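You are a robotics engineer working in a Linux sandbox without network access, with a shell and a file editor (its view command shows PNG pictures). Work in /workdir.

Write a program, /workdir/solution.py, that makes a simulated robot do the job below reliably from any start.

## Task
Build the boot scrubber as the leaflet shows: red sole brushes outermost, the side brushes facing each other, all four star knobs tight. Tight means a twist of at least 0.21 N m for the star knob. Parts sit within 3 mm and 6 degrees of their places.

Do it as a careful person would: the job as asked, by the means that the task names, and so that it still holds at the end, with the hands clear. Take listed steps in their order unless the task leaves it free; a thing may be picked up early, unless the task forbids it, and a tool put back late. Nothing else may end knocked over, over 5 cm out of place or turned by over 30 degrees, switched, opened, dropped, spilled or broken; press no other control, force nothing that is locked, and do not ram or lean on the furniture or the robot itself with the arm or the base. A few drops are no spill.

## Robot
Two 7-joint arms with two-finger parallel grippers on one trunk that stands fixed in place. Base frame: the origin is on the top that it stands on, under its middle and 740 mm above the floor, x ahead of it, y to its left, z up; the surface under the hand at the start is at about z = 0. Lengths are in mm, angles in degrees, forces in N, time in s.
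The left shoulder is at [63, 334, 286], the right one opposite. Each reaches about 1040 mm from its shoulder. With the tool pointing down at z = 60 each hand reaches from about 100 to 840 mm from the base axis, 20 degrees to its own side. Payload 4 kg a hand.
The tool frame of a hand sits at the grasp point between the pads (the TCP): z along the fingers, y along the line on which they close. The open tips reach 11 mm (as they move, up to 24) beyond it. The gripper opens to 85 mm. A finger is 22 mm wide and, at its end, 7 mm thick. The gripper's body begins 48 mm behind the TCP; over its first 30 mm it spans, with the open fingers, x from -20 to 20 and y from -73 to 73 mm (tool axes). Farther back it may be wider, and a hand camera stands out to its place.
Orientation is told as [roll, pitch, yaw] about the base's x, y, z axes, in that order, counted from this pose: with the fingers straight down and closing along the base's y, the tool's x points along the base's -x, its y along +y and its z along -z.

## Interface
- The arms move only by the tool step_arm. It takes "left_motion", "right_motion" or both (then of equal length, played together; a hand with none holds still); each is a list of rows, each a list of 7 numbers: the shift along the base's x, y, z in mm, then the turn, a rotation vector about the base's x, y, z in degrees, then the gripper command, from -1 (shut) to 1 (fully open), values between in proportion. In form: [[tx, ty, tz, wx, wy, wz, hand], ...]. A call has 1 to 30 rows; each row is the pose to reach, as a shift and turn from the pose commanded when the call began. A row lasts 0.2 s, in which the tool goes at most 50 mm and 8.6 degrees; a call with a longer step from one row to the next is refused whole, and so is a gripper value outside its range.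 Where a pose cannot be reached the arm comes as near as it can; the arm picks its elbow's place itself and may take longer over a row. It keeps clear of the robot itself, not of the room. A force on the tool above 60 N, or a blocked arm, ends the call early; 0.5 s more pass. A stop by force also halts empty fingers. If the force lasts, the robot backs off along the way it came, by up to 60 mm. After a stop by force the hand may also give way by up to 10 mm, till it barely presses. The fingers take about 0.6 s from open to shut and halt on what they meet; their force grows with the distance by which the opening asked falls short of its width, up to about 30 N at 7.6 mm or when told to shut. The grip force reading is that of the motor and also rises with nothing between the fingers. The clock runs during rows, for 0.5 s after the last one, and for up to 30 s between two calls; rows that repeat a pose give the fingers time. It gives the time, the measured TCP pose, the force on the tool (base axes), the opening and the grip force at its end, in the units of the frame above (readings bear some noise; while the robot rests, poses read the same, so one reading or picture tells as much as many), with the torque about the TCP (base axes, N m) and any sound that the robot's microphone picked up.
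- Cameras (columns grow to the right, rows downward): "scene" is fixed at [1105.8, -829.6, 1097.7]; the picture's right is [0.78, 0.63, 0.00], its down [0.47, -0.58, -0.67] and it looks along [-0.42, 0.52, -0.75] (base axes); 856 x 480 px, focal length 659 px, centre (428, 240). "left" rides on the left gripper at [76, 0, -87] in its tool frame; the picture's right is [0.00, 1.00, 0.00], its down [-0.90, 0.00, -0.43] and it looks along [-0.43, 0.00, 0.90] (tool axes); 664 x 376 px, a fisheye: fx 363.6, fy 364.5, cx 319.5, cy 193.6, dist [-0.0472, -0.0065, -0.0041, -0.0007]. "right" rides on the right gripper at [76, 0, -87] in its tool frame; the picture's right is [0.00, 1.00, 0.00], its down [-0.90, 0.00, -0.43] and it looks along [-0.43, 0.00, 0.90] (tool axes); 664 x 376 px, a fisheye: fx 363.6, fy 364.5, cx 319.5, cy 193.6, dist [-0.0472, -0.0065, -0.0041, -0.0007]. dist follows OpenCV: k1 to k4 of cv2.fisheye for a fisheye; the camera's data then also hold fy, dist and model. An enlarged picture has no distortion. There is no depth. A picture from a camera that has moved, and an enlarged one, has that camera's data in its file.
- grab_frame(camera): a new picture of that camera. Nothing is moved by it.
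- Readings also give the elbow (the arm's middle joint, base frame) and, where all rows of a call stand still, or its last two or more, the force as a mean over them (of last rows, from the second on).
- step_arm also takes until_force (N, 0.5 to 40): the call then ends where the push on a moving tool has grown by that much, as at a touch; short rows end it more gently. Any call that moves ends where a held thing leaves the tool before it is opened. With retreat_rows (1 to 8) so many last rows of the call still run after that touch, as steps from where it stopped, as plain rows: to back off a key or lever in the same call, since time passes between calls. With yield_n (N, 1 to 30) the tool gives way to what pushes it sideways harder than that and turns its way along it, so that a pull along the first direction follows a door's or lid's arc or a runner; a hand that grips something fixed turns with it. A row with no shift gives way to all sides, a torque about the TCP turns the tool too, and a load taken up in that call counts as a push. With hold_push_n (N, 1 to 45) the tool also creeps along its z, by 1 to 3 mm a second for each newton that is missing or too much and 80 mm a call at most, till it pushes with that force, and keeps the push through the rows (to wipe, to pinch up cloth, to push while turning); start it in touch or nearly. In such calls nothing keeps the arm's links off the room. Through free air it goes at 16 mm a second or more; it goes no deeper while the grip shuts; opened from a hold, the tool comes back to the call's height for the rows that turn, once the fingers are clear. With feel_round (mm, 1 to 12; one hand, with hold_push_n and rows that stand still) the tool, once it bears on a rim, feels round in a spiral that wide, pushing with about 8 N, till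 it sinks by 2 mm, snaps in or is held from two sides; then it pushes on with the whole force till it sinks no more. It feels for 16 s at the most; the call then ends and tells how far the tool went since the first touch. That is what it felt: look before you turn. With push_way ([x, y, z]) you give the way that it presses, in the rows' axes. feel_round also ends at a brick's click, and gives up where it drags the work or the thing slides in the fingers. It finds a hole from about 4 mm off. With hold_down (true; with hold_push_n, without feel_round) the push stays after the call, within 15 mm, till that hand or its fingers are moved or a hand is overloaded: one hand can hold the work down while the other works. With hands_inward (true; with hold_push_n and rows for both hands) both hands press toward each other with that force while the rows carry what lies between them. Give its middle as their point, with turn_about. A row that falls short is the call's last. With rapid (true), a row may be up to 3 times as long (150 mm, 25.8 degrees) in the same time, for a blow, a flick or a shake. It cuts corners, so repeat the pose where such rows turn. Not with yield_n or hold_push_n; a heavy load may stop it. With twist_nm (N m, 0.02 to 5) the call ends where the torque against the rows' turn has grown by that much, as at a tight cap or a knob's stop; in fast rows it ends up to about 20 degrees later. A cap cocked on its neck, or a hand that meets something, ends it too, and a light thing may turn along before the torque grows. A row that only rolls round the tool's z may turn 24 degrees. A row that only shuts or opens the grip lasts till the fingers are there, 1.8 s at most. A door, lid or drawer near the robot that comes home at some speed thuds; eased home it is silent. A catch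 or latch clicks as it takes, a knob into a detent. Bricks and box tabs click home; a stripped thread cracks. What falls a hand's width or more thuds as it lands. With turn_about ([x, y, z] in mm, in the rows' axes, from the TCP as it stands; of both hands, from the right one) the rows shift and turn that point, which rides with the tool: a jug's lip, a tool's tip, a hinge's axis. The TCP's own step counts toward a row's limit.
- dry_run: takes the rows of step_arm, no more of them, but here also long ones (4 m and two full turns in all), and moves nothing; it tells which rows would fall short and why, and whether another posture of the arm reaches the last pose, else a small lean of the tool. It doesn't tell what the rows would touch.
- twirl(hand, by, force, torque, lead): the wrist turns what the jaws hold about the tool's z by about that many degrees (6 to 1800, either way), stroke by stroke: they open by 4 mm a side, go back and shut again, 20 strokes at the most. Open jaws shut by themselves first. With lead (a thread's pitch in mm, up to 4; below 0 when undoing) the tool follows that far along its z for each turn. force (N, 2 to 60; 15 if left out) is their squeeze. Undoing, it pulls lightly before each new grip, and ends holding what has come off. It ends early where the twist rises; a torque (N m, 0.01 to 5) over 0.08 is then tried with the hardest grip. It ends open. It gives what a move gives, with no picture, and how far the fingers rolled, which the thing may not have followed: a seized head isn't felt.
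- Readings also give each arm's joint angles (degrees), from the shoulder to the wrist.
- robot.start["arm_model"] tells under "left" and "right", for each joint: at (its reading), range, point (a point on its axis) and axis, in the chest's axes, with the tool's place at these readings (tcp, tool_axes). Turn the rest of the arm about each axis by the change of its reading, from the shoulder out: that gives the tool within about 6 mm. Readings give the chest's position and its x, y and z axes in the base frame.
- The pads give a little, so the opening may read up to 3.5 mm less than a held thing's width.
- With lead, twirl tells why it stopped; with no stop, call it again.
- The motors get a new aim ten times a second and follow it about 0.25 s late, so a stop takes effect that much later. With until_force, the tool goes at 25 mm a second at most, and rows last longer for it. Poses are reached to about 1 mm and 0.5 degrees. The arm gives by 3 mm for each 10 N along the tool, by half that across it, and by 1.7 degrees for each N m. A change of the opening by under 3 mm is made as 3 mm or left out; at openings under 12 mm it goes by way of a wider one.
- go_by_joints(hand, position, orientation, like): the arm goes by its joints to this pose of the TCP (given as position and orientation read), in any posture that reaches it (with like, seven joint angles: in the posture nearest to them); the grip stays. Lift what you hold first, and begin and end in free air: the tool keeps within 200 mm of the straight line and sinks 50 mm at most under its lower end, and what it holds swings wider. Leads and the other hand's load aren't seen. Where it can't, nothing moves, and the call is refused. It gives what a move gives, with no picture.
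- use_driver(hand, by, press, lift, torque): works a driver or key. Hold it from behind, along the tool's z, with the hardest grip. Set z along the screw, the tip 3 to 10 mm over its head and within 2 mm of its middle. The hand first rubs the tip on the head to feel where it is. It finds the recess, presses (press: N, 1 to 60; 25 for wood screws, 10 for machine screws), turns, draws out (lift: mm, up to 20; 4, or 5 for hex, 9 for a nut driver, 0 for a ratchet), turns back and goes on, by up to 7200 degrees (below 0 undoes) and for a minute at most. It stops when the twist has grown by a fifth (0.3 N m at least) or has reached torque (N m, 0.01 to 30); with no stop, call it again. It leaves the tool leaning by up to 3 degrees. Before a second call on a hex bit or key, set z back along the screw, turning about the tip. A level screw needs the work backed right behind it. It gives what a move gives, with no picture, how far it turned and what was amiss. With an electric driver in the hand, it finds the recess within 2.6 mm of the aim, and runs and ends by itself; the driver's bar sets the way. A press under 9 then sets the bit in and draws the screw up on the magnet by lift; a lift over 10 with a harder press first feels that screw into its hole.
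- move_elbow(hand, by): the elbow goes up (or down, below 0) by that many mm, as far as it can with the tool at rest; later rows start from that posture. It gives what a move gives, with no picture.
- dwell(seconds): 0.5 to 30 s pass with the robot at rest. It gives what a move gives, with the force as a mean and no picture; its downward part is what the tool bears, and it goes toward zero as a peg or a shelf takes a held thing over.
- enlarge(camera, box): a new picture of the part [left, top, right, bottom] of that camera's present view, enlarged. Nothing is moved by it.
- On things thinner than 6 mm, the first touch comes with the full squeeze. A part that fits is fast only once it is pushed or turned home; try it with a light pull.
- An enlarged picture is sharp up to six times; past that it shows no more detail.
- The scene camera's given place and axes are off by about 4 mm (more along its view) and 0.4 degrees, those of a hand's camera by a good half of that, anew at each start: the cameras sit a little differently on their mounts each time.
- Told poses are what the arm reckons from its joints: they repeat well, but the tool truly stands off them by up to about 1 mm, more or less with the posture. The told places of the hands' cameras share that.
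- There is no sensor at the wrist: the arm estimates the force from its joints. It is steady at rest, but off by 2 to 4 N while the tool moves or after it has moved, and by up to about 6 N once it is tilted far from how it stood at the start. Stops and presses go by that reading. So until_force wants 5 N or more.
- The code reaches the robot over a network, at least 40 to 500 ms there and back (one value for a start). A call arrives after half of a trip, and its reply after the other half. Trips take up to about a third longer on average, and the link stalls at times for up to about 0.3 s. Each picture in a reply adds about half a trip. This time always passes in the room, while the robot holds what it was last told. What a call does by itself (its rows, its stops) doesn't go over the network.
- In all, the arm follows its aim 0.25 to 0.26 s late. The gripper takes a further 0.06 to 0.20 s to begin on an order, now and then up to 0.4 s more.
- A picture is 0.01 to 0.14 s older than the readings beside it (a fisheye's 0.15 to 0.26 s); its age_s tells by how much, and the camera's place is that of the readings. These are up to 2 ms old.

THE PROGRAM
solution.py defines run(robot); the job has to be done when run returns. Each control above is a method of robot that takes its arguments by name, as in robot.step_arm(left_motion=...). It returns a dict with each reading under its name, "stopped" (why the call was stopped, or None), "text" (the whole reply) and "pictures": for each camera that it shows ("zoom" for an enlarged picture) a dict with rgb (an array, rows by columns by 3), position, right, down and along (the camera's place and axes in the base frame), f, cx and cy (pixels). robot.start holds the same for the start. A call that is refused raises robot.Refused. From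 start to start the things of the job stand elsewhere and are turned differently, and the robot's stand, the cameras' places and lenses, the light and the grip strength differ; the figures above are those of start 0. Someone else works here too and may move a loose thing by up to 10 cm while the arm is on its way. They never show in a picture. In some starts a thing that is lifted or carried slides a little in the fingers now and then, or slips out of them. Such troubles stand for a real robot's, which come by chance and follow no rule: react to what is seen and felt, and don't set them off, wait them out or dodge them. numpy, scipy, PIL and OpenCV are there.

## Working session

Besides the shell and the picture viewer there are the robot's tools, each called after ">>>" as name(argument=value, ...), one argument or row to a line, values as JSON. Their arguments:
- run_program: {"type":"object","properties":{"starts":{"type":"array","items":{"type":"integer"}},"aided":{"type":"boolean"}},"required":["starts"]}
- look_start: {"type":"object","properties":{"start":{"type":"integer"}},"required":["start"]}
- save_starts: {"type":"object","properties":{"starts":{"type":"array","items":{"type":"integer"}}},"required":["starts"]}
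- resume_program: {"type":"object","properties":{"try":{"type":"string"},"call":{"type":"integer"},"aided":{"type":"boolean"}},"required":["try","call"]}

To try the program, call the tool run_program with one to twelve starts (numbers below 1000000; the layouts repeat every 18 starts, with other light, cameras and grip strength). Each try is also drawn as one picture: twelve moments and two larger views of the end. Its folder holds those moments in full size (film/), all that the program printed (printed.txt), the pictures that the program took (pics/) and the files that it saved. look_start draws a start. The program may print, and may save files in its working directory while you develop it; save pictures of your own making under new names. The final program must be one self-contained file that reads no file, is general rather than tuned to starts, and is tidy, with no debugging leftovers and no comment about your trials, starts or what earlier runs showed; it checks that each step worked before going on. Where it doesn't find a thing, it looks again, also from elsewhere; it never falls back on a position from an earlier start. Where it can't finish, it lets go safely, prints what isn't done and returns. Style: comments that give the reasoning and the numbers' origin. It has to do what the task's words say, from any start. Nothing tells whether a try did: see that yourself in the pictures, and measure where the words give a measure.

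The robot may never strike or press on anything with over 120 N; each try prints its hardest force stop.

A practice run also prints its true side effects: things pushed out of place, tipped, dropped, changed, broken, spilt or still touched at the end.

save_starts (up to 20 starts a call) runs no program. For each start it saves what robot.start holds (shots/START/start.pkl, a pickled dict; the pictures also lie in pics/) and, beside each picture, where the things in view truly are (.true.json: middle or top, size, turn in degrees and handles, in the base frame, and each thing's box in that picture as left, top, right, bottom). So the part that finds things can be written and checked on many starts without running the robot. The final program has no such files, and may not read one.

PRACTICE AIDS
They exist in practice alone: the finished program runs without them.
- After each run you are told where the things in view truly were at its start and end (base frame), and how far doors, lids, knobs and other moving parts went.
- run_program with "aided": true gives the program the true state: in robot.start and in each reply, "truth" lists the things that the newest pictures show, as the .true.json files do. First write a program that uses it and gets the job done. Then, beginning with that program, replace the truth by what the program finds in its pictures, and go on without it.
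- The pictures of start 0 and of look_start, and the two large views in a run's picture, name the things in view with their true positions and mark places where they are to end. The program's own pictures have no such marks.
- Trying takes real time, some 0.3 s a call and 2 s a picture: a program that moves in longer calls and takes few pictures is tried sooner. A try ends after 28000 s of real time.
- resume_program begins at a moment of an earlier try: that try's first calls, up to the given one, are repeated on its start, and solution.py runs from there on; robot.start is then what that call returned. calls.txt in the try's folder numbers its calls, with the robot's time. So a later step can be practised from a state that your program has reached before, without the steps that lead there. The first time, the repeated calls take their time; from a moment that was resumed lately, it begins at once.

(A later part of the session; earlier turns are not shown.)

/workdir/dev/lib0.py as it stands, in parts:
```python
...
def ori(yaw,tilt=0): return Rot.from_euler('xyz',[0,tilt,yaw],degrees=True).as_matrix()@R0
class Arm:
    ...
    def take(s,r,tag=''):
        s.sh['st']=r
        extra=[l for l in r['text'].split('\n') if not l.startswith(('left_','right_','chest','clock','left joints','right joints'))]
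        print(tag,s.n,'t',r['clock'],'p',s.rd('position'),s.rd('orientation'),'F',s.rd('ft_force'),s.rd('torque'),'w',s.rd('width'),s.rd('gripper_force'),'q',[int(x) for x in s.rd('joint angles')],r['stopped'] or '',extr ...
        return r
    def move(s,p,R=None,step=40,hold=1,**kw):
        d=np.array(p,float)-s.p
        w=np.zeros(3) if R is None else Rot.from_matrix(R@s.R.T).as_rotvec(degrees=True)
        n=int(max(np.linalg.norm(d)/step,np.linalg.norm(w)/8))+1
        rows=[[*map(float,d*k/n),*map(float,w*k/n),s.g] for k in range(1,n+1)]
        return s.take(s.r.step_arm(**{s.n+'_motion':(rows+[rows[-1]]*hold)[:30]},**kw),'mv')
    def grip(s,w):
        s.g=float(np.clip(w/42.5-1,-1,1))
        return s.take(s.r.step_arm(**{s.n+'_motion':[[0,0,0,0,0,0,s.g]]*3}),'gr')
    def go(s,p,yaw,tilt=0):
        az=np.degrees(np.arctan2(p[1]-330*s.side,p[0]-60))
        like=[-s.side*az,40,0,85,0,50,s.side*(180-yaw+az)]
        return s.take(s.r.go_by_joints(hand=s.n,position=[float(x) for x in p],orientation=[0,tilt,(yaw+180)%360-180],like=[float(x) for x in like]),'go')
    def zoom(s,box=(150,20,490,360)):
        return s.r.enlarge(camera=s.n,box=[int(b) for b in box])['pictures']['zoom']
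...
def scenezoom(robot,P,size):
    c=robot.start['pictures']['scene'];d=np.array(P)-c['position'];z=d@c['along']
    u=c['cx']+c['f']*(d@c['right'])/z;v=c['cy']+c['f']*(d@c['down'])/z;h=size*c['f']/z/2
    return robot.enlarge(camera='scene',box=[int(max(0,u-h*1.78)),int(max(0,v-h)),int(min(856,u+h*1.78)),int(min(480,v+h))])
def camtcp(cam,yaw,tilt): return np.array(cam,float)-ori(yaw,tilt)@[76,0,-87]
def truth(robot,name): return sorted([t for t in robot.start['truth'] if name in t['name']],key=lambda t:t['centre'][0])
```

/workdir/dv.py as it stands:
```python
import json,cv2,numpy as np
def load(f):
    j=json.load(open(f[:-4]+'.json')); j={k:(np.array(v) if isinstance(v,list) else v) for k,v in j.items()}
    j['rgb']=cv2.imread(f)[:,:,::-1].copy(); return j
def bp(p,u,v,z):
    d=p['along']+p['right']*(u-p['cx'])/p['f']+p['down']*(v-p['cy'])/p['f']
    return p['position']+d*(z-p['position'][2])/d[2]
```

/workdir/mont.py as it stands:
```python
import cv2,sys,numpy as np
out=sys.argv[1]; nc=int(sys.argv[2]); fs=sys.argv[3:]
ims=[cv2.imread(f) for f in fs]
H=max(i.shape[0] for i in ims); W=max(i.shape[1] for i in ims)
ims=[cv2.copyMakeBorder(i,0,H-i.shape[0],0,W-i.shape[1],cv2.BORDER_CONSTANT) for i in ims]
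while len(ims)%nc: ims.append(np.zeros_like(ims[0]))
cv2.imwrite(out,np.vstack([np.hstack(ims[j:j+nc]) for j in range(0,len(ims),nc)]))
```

View /workdir/pics/a.png

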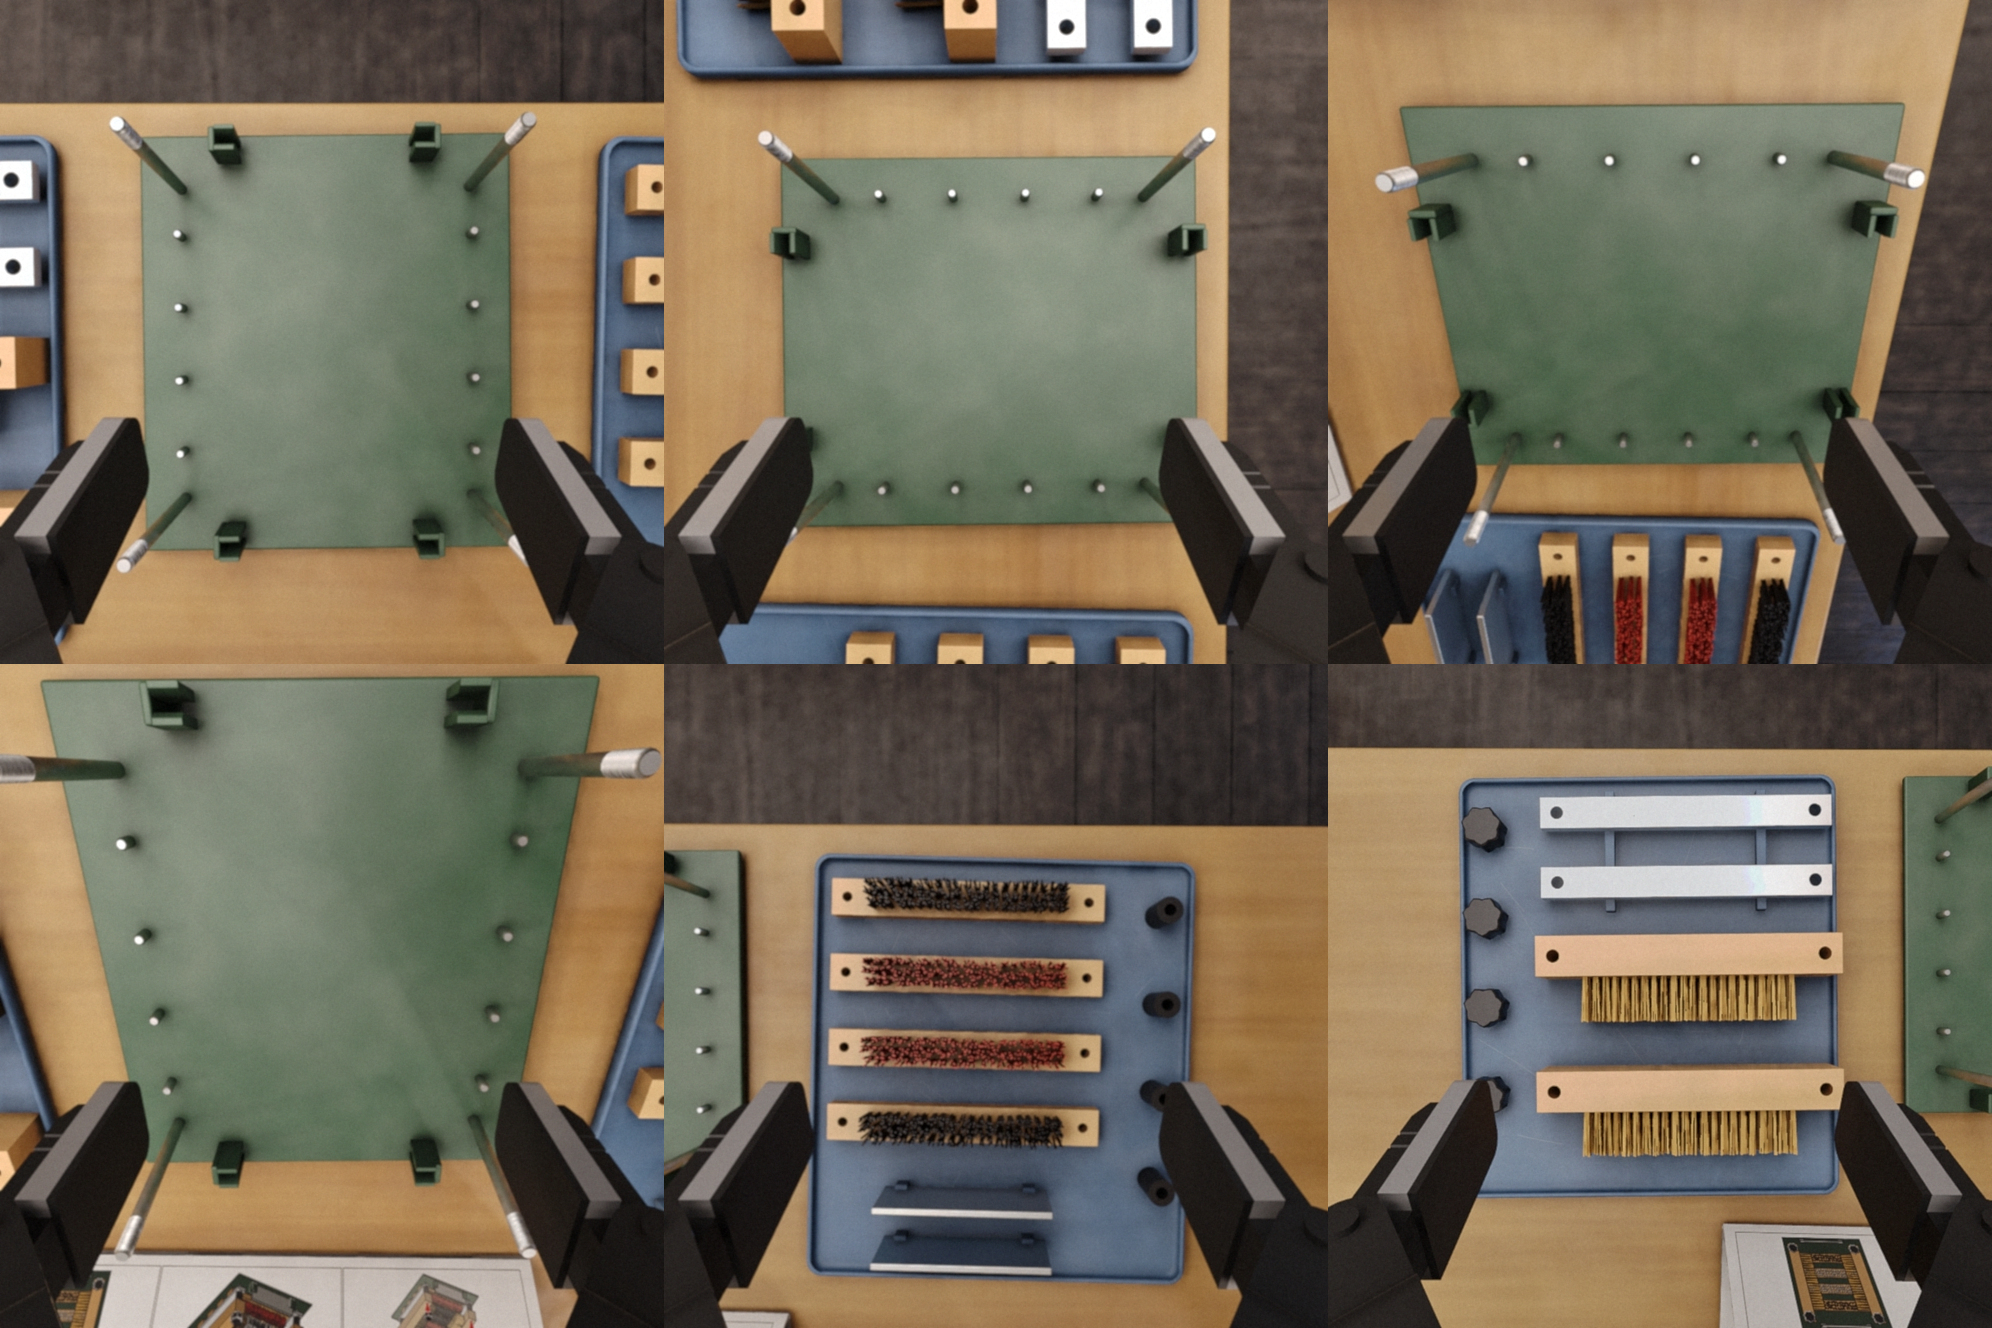

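View /workdir/pics/b.png

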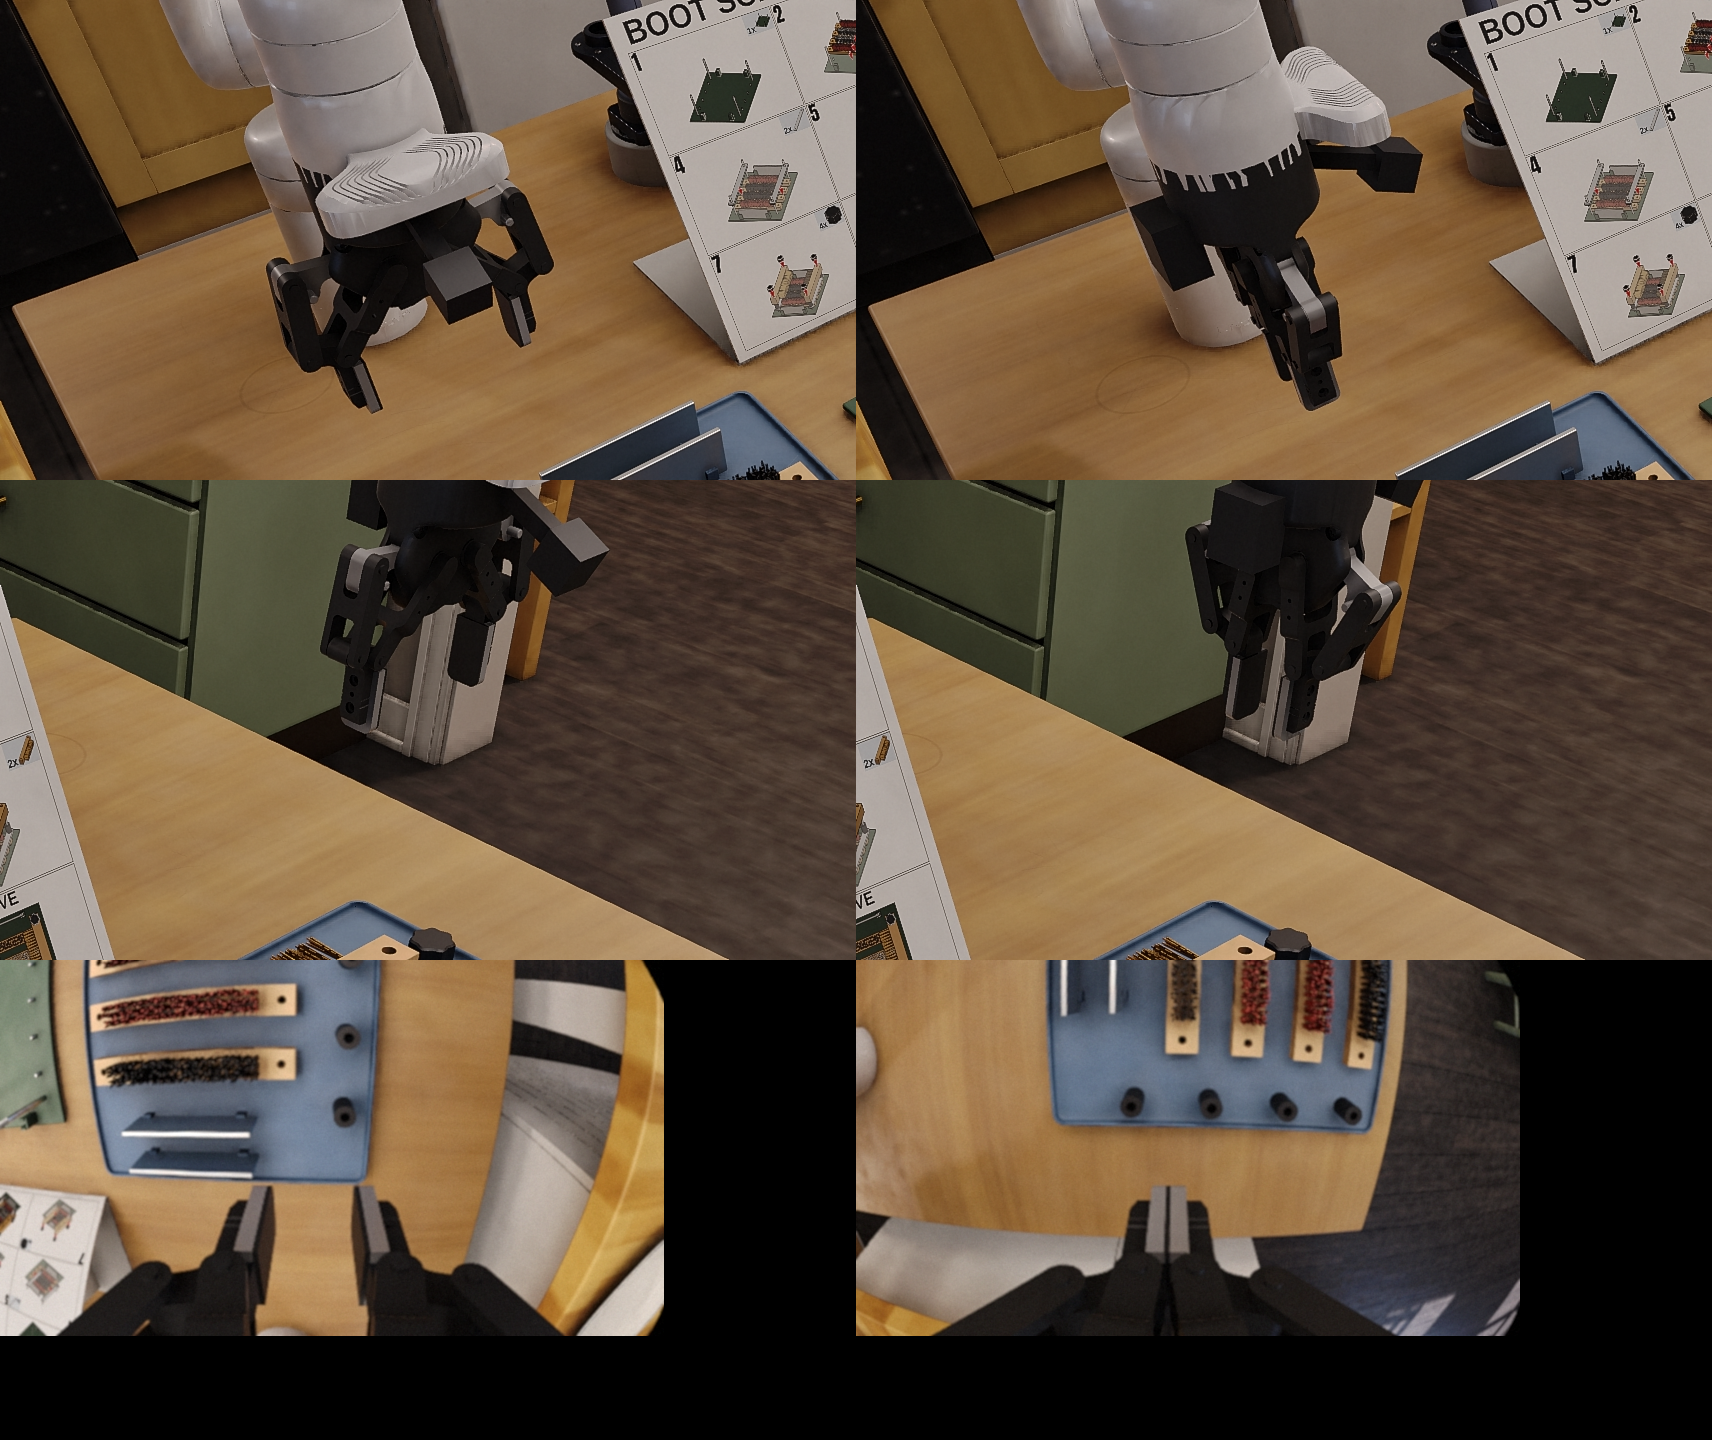

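```bash
cd /workdir; cat > dev/ba.py <<'E'
import sys,glob,json;sys.path.insert(0,'/workdir')
from dv import *
from scipy.spatial.transform import Rotation as Rot
from scipy.optimize import least_squares
from scipy.ndimage import map_coordinates
np.set_printoptions(precision=2,suppress=True,linewidth=170)
def proj(p,X,m=np.zeros(6)):
    R=np.array([p['right'],p['down'],p['along']]).T
    c=p['position']+R@m[:3];R=R@Rot.from_rotvec(m[3:],degrees=True).as_matrix()
    q=(X-c)@R
    return q[...,:2]/q[...,2:]*p['f']+[p['cx'],p['cy']]
def model(g):
    return np.array([[x,y*g[2],g[3]] for x in(-g[0],-g[1],g[1],g[0]) for y in(-1,1)]+[[x*g[4],y*g[5],g[6]] for x in(-1,1) for y in(-1,1)])
def world(X,q): return X@Rot.from_euler('z',q[2],degrees=True).as_matrix().T+[q[0],q[1],0]
g0=np.array([69,23,93,17,100,93,105.])
def disc(p,X,r,m,rng):
    G=cv2.GaussianBlur(p['rgb'].astype(np.float32).min(2),(0,0),0.6)
    a=np.linspace(0,2*np.pi,24,endpoint=False);N=np.c_[np.cos(a),np.sin(a),0*a]
    s=np.arange(-rng,rng+.01,0.1);D=np.stack(np.meshgrid(s,s,[0]),-1).reshape(-1,3)
    def S(rr):
        uv=proj(p,X+D[:,None]+N*rr,m);return map_coordinates(G,[uv[...,1],uv[...,0]],order=1,cval=0)
    d=S(r-0.45)-S(r+0.45);sc=(np.sign(d)*np.sqrt(np.abs(d))).mean(1);k=sc.argmax()
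    return proj(p,X+D[k],m),sc[k]
data=[]
for run,q0 in (('004_start0',[537,-67,1]),('004_start3',[570,40,1]),('004_start6',[465,-6,-4])):
    Z=sorted(glob.glob(f'/workdir/runs/{run}/pics/*zoom.png'))
    for h,fs in (('R',Z[0:5]),('L',Z[9:14])):
        ps=[load(f) for f in fs];q=np.array(q0,float);m=np.zeros(6)
        for rng in (6,1.5):
            obs=[]
            for i,p in enumerate(ps):
                for j,X in enumerate(world(model(g0),q)):
                    uv,sc=disc(p,X,2.2 if j<8 else 3.2,m,rng)
                    if sc>4.5: obs.append((i,j,uv))
            def res(x,g=g0,obs=obs,ps=ps):
                W=world(model(g),x[:3])
                return np.concatenate([proj(ps[i],W[j],x[3:9])-uv for i,j,uv in obs]+[x[3:6]/25,x[6:9]/2.5])
            r=least_squares(res,np.r_[q,m],loss='cauchy',f_scale=0.7);q=r.x[:3];m=r.x[3:]
        e=r.fun[:-6].reshape(-1,2);I=np.array([o[0] for o in obs])
        print(run,h,q,m,len(obs),np.median(np.abs(e)));print('   ',[np.median(e[I==i],0) for i in range(5)])
        data.append((ps,obs,r.x))
import pickle;pickle.dump([(d[1],d[2]) for d in data],open('/tmp/ba.pkl','wb'))
def res(x):
    g=np.r_[x[:4],100,x[4:6]];out=[]
    for k,(ps,obs,x0) in enumerate(data):
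        y=x[6+k*39:6+(k+1)*39];W=world(model(g),x0[:3]+y[:3])
        for i,p in enumerate(ps):
            o=[a for a in obs if a[0]==i];out.append((proj(p,W[[a[1] for a in o]],x0[3:]+y[3:9]+y[9+6*i:15+6*i])-[a[2] for a in o]).ravel())
        out.append((y[9:].reshape(5,6)/[.4,.4,.4,.06,.06,.06]*0.2).ravel());out.append(y[:9]*0.01)
    return np.concatenate(out)
r=least_squares(res,np.r_[g0[:4],g0[5:],np.zeros(39*6)],loss='cauchy',f_scale=0.4,max_nfev=25)
print(r.x[:6],np.median(np.abs(r.fun)))
for k in range(6): y=r.x[6+k*39:6+(k+1)*39];print(data[k][2]+y[:9],y[9:].reshape(5,6).std(0))
E
time python3 dev/ba.py
```

```text
004_start0 R [538.02 -67.62   0.76] [ 2.36 -1.75  2.41  0.07 -0.2  -0.21] 49 0.3303446223349624
    [array([-0.58,  0.64]), array([0.12, 0.14]), array([-0.02, -0.02]), array([ 0.08, -0.21]), array([-0.07, -0.29])]
004_start0 L [536.44 -67.19   0.79] [ 1.43  0.33 -0.24 -0.06  0.2   0.07] 54 0.6196374136696647
    [array([0.26, 0.96]), array([-0.37,  0.31]), array([ 0.55, -0.22]), array([-0.02, -0.02]), array([-0.24, -0.99])]
004_start3 R [570.19  40.55   0.81] [ 2.18  0.8   4.14 -0.    0.09 -0.33] 50 0.34020748538965506
    [array([-0.49,  0.46]), array([-0.25, -0.02]), array([ 0.14, -0.04]), array([ 0.29, -0.03]), array([ 0.03, -0.25])]
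004_start3 L [570.36  39.55   0.47] [-1.53 -0.84  2.02 -0.19 -0.1   0.03] 49 0.5840699813764871
    [array([0.42, 0.48]), array([-0.06,  0.3 ]), array([-0.06, -0.98]), array([-0.22, -0.13]), array([ 0.26, -1.43])]
004_start6 R [465.34  -5.15  -4.49] [-0.72 -0.23 -0.07  0.03  0.09 -0.09] 51 0.3456583984020227
    [array([0.  , 0.31]), array([-0.07,  0.32]), array([-0.02, -0.16]), array([-0.08,  0.34]), array([-0.1 , -0.35])]
004_start6 L [465.37  -5.72  -4.58] [-3.14 -0.61  7.94 -0.13  0.15  0.09] 51 0.5068462009116104
    [array([0.33, 0.72]), array([-0.03,  0.75]), array([-0.08, -0.93]), array([-0.09, -0.14]), array([-0.01, -0.59])]
[ 69.01  23.    92.98  19.26  92.99 104.74] 0.05560543673828988
[537.48 -67.74   0.47   3.01  -1.64   1.09  -0.08  -0.35   0.04] [0.07 0.15 0.26 0.07 0.06 0.01]
[536.28 -67.26   0.78   0.3   -0.01  -0.42  -0.23   0.45   0.17] [0.11 0.1  0.08 0.05 0.03 0.03]
[570.1   40.22   0.61   1.69   1.28   2.71  -0.05   0.18  -0.13] [0.18 0.07 0.1  0.04 0.04 0.03]
[570.25  39.73   0.62  -1.5    0.67   0.85   0.    -0.1   -0.11] [0.13 0.11 0.12 0.03 0.02 0.02]
[465.22  -5.73  -4.19  -0.78   0.57  -1.53   0.03   0.12  -0.39] [0.11 0.16 0.04 0.07 0.07 0.02]
[465.33  -5.83  -4.31  -3.13   0.53   6.8   -0.     0.17  -0.16] [0.12 0.15 0.11 0.06 0.06 0.02]
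real	0m38.076s
user	0m38.291s
sys	0m2.032s
```

```bash
cd /workdir; sed -i 's/^        print(tag,s.n,/        log(tag,s.n,/' dev/lib0.py; cat >> dev/lib0.py <<'E'
def log(*a):
    with open('log.txt','a') as f: print(*a,file=f)
def pix(A,X):
    q=A.R.T@(np.array(X,float)-A.p)-[76,0,-87];q=np.array([[0,1,0],[-.902,0,-.4315],[-.4315,0,.902]])@q
    r=np.hypot(q[0],q[1]);th=np.arctan2(r,q[2]);td=th*(1-.0472*th**2-.0065*th**4)
    return np.array([319.5,193.6])+364*td*q[:2]/max(r,1e-9),np.linalg.norm(q)
def zoomat(A,X,size):
    uv,d=pix(A,X);h=min(188,max(45,364*size/d/2));uv=np.clip(uv,h,[664-h,376-h])
    return A.zoom((uv[0]-h,uv[1]-h,uv[0]+h,uv[1]+h))
E
cat > dev/exp2.py <<'E'
def run(robot):
    sh={'st':robot.start};L=Arm(robot,'left',sh);R=Arm(robot,'right',sh)
    T=lambda n,i:(np.array(truth(robot,n)[i]['centre'],float),truth(robot,n)[i]['yaw']-90)
    c,a=T('plate',0);c[2]=0;Z=Rot.from_euler('z',a,degrees=True).as_matrix()
    L.move([450,380,380]); R.move([450,-380,380])
    R.go([450,-380,350],270,20);L.go([450,380,350],90,20)
    def above(A,X,d,yaw,size,tilt=20):
        A.move(camtcp(X+[0,0,d],yaw,tilt),ori(yaw,tilt),hold=2);return zoomat(A,X,size)
    R.move(c+[0,0,200])
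    above(R,c+Z@[100,-93,105],150,270+a,30)
    above(R,c+Z@[121,-60,29],225,270+a,30)
    above(R,c+Z@[121,60,29],225,270+a,30)
    R.move([500,-300,200])
    s,b=T('sleeve',1);above(R,s+[0,0,15],150,270,40)
    s,b=T('scraper',1);above(R,s+[0,0,22],160,270+b,150)
    s,b=T('red sole',0);above(R,s+[0,85,-3],170,270+b,60)
    def pick(A,s,yaw,w,ztip,tilt=20,off=0):
        Ro=ori(yaw,tilt);p=np.array([s[0],s[1],0.])+ori(yaw)[:,0]*off+[0,0,ztip+11*np.sin(np.radians(tilt))]-Ro[:,2]*23.5
        A.move(p+[0,0,70],Ro);A.grip(w);A.move(p+[0,0,70],Ro);A.move(p,Ro,step=5,until_force=8);A.grip(0);robot.dwell(seconds=.5)
        A.zoom((132,0,508,376));scenezoom(robot,p,200)
        A.move(p+[0,0,50],step=10);A.take(robot.dwell(seconds=1),'dw');A.zoom((132,0,508,376));scenezoom(robot,p+[0,0,50],200)
        A.move(p,step=5,until_force=8);A.grip(w);A.move(p+[0,0,130],step=20)
    pick(R,s,270+b,44,7,off=5)
    s,b=T('scraper',1);pick(R,s,270+b,22,30)
    s,b=T('sleeve',1);pick(R,s,270+b,40,15)
    R.move([450,-380,250])
    s,b=T('knob',0);above(L,s+[0,0,9],150,180,45)
    L.move(L.p+[0,0,30],ori(180));pick(L,s,180,50,7,tilt=0)
    L.move([550,330,200],ori(90,20))
    s,b=T('clamp',0);above(L,s+[0,-95,4],170,90+b,50);pick(L,s,90+b,42,8,off=10)
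    s,b=T('side',1);above(L,s+[0,-85,18],170,90+b,90);pick(L,s,90+b,80,12,off=10)
E
cat dev/lib0.py dev/exp2.py > solution.py
```

```text
(no output)
```

>>> run_program(
  starts=[3],
  aided=true,
)

```text
start 3: the program ran to its end; ended at 204 s after 117 calls; force stops 0; side effects: none; picture: runs/005_start3/film.png
truly, at the start (base frame, mm): scrubber plate middle [570.0, 40.0, 53.0], turned 91.0 degrees; red sole brush middle [607.0, -259.0, 24.0], turned 89.0 degrees; black sole brush middle [665.0, -260.0, 24.0], turned 89.0 degrees; black sole brush middle [491.0, -257.0, 24.0], turned 89.0 degrees; red sole brush middle [549.0, -258.0, 24.0], turned 89.0 degrees; scraper bar middle [435.0, -259.0, 27.0], turned 89.0 degrees; clamp bar middle [670.0, 336.0, 17.0], turned 91.0 degrees; side brush middle [540.0, 334.0, 23.0], turned 91.0 degrees; scraper bar middle [395.0, -258.0, 27.0], turned 89.0 degrees; clamp bar middle [616.0, 335.0, 17.0], turned 91.0 degrees; side brush middle [440.0, 333.0, 23.0], turned 91.0 degrees; spacer sleeve middle [655.0, -410.0, 20.0], turned 89.0 degrees; spacer sleeve middle [585.0, -409.0, 20.0], turned 89.0 degrees; spacer sleeve middle [515.0, -407.0, 20.0], turned 89.0 degrees; spacer sleeve middle [445.0, -406.0, 20.0], turned 89.0 degrees; star knob middle [657.0, 494.0, 14.0], turned 91.0 degrees
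truly, at the end (base frame, mm): scrubber plate middle [570.0, 40.0, 53.0], turned 91.0 degrees; red sole brush middle [607.0, -259.0, 24.0], turned 89.0 degrees; black sole brush middle [665.0, -260.0, 24.0], turned 89.0 degrees; black sole brush middle [491.0, -257.0, 24.0], turned 89.0 degrees; red sole brush middle [549.0, -258.0, 24.0], turned 89.0 degrees; scraper bar middle [435.0, -258.0, 27.0], turned 89.0 degrees; clamp bar middle [668.0, 331.0, 17.0], turned 91.0 degrees; side brush middle [541.0, 329.0, 26.0], turned 91.0 degrees; scraper bar middle [395.0, -258.0, 27.0], turned 89.0 degrees; clamp bar middle [616.0, 330.0, 17.0], turned 91.0 degrees; side brush middle [438.0, 329.0, 23.0], turned 91.0 degrees; spacer sleeve middle [655.0, -410.0, 20.0], turned 89.0 degrees; spacer sleeve middle [585.0, -409.0, 20.0], turned 89.0 degrees; spacer sleeve middle [515.0, -407.0, 20.0], turned 89.0 degrees; spacer sleeve middle [445.0, -406.0, 20.0], turned 89.0 degrees; star knob middle [656.0, 492.0, 14.0], turned 97.0 degrees
```

```bash
cd /workdir; grep -n -E "^(gr|dw)|stop|touch" runs/005_start3/log.txt | sed 's/ q \[[^]]*\]//' | cut -c1-210 | grep -v "w 4[0-9]\.. 0\.[01]"; tail -9 runs/005_start3/log.txt | sed 's/ q \[[^]]*\]//'| cut -c1-330; Z=($(ls runs/005_start3/pics/*zoom.png)); echo ${#Z[@]}; python3 mont.py pics/a.png 3 ${Z[0]} ${Z[1]} ${Z[3]} ${Z[4]} ${Z[5]} ${Z[18]};  python3 mont.py pics/b.png 3 ${Z[8]} ${Z[12]} ${Z[16]} ${Z[21]} ${Z[26]} ${Z[31]}; python3 mont.py pics/c.png 2 ${Z[9]} ${Z[27]} ${Z[30]} ${Z[32]}
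```

```text
17:gr right t 52.9 p [549.2, -260.6, 33.0] [-0.3, 20.0, -91.0] F [1.5, -0.6, 0.0] [0.18, 0.34, 0.17] w 28.1 29.8  
19:dw right t 58.6 p [548.8, -261.1, 82.7] [-0.3, 20.0, -91.1] F [0.1, -1.3, -1.3] [0.11, 0.14, -0.14] w 28.1 30.8  
24:gr right t 69.6 p [434.8, -266.5, 125.0] [-0.1, 20.0, -91.1] F [1.0, 0.1, 0.4] [0.06, 0.34, 0.04] w 22.0 0.0  
27:gr right t 76.5 p [434.1, -267.1, 55.8] [0.3, 19.6, -91.0] F [2.4, -0.4, 0.1] [0.19, 0.56, 0.05] w 4.9 27.9  
29:dw right t 82.4 p [435.0, -267.1, 105.5] [0.3, 19.6, -90.9] F [0.2, -1.1, -2.6] [0.2, 0.23, -0.03] w 4.9 28.3  
31:gr right t 87.8 p [434.9, -266.9, 55.4] [0.2, 19.6, -90.9] F [1.2, -2.2, 0.6] [0.37, 0.24, 0.28] w 22.0 0.1  
37:gr right t 100.9 p [514.5, -415.0, 40.8] [0.0, 19.9, -91.0] F [-0.2, 0.4, 1.7] [-0.2, 0.07, 0.17] w 20.0 29.7  
39:dw right t 106.8 p [514.8, -414.6, 90.3] [0.0, 19.9, -91.0] F [-0.8, -0.5, 0.0] [0.19, -0.02, -0.11] w 20.0 30.1  
47:gr left t 124.6 p [656.7, 494.5, 100.4] [0.0, 0.0, -179.9] F [-1.4, -0.1, -2.3] [-0.17, -0.39, -0.22] w 50.4 0.0  
50:gr left t 135.7 p [656.9, 497.6, 31.3] [0.0, -0.2, -179.7] F [-0.2, 2.8, 0.1] [0.05, -0.19, 0.18] w 37.3 29.5  
52:dw left t 141.4 p [656.3, 491.0, 79.8] [0.1, 0.1, 179.8] F [-1.4, 0.4, -1.8] [-0.06, -0.29, 0.0] w 32.8 29.7  
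53:mv left t 145.2 p [657.0, 492.8, 34.5] [0.2, 0.1, 179.8] F [-0.3, 1.2, -2.2] [-0.42, -0.02, 0.02] w 32.4 29.6 stopped in row 11 (left hand): the force on the tool changed by as much as was asked; the command
54:gr left t 146.8 p [657.0, 492.8, 34.7] [0.1, 0.1, 179.8] F [-0.3, 1.4, -1.9] [-0.43, -0.04, 0.02] w 50.0 0.0  
62:gr left t 164.3 p [616.3, 332.3, 34.2] [0.2, 19.9, 91.0] F [-1.2, 0.1, -1.6] [-0.2, -0.17, -0.06] w 23.9 30.0  
64:dw left t 170.1 p [616.0, 333.5, 83.9] [0.2, 19.8, 91.0] F [-2.1, 1.9, -2.1] [-0.24, -0.42, 0.13] w 23.9 29.7  
70:gr left t 183.3 p [540.1, 331.8, 106.8] [-0.1, 20.2, 90.8] F [-1.8, 1.5, -2.7] [-0.32, -0.48, -0.03] w 80.5 0.0  
73:gr left t 190.0 p [539.3, 332.0, 37.9] [0.3, 19.8, 91.3] F [0.2, 1.8, -2.4] [-0.53, -0.01, 0.01] w 64.1 29.7  
75:dw left t 195.6 p [540.2, 332.3, 88.0] [0.3, 19.8, 91.4] F [-1.1, 3.0, -4.4] [-0.67, -0.21, -0.15] w 64.1 29.2  
76:mv left t 199.4 p [540.7, 331.5, 46.0] [0.1, 20.1, 91.2] F [-1.0, 1.8, -3.7] [-0.48, -0.12, 0.05] w 64.1 29.6 stopped in row 11 (left hand): the force on the tool changed by as much as was asked; the command
77:gr left t 201.2 p [540.1, 332.2, 45.8] [0.1, 20.2, 91.2] F [-1.4, 1.8, -2.9] [-0.54, -0.21, 0.02] w 80.5 0.1  
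gr left t 183.3 p [540.1, 331.8, 106.8] [-0.1, 20.2, 90.8] F [-1.8, 1.5, -2.7] [-0.32, -0.48, -0.03] w 80.5 0.0  
mv left t 184.5 p [540.4, 331.8, 107.9] [-0.2, 20.1, 90.8] F [-1.0, 1.2, -2.8] [-0.31, -0.28, -0.11] w 80.5 0.0  
mv left t 188.4 p [539.2, 332.1, 37.6] [0.3, 19.8, 91.4] F [-0.8, 1.0, -1.8] [-0.22, -0.21, 0.06] w 80.5 0.0  
gr left t 190.0 p [539.3, 332.0, 37.9] [0.3, 19.8, 91.3] F [0.2, 1.8, -2.4] [-0.53, -0.01, 0.01] w 64.1 29.7  
mv left t 193.9 p [540.2, 332.3, 88.5] [0.3, 19.8, 91.3] F [-1.7, 2.9, -4.0] [-0.62, -0.28, -0.13] w 64.1 30.1  
dw left t 195.6 p [540.2, 332.3, 88.0] [0.3, 19.8, 91.4] F [-1.1, 3.0, -4.4] [-0.67, -0.21, -0.15] w 64.1 29.2  
mv left t 199.4 p [540.7, 331.5, 46.0] [0.1, 20.1, 91.2] F [-1.0, 1.8, -3.7] [-0.48, -0.12, 0.05] w 64.1 29.6 stopped in row 11 (left hand): the force on the tool changed by as much as was asked; the commanded pose now lies on the row's line, as far along as the tool got ["stopped in row 11 (left hand): the force on the tool cha
gr left t 201.2 p [540.1, 332.2, 45.8] [0.1, 20.2, 91.2] F [-1.4, 1.8, -2.9] [-0.54, -0.21, 0.02] w 80.5 0.1  
mv left t 203.5 p [540.2, 331.8, 167.9] [0.3, 19.7, 91.3] F [-0.4, 0.6, -2.7] [-0.38, -0.25, -0.21] w 80.5 0.1  
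33
```

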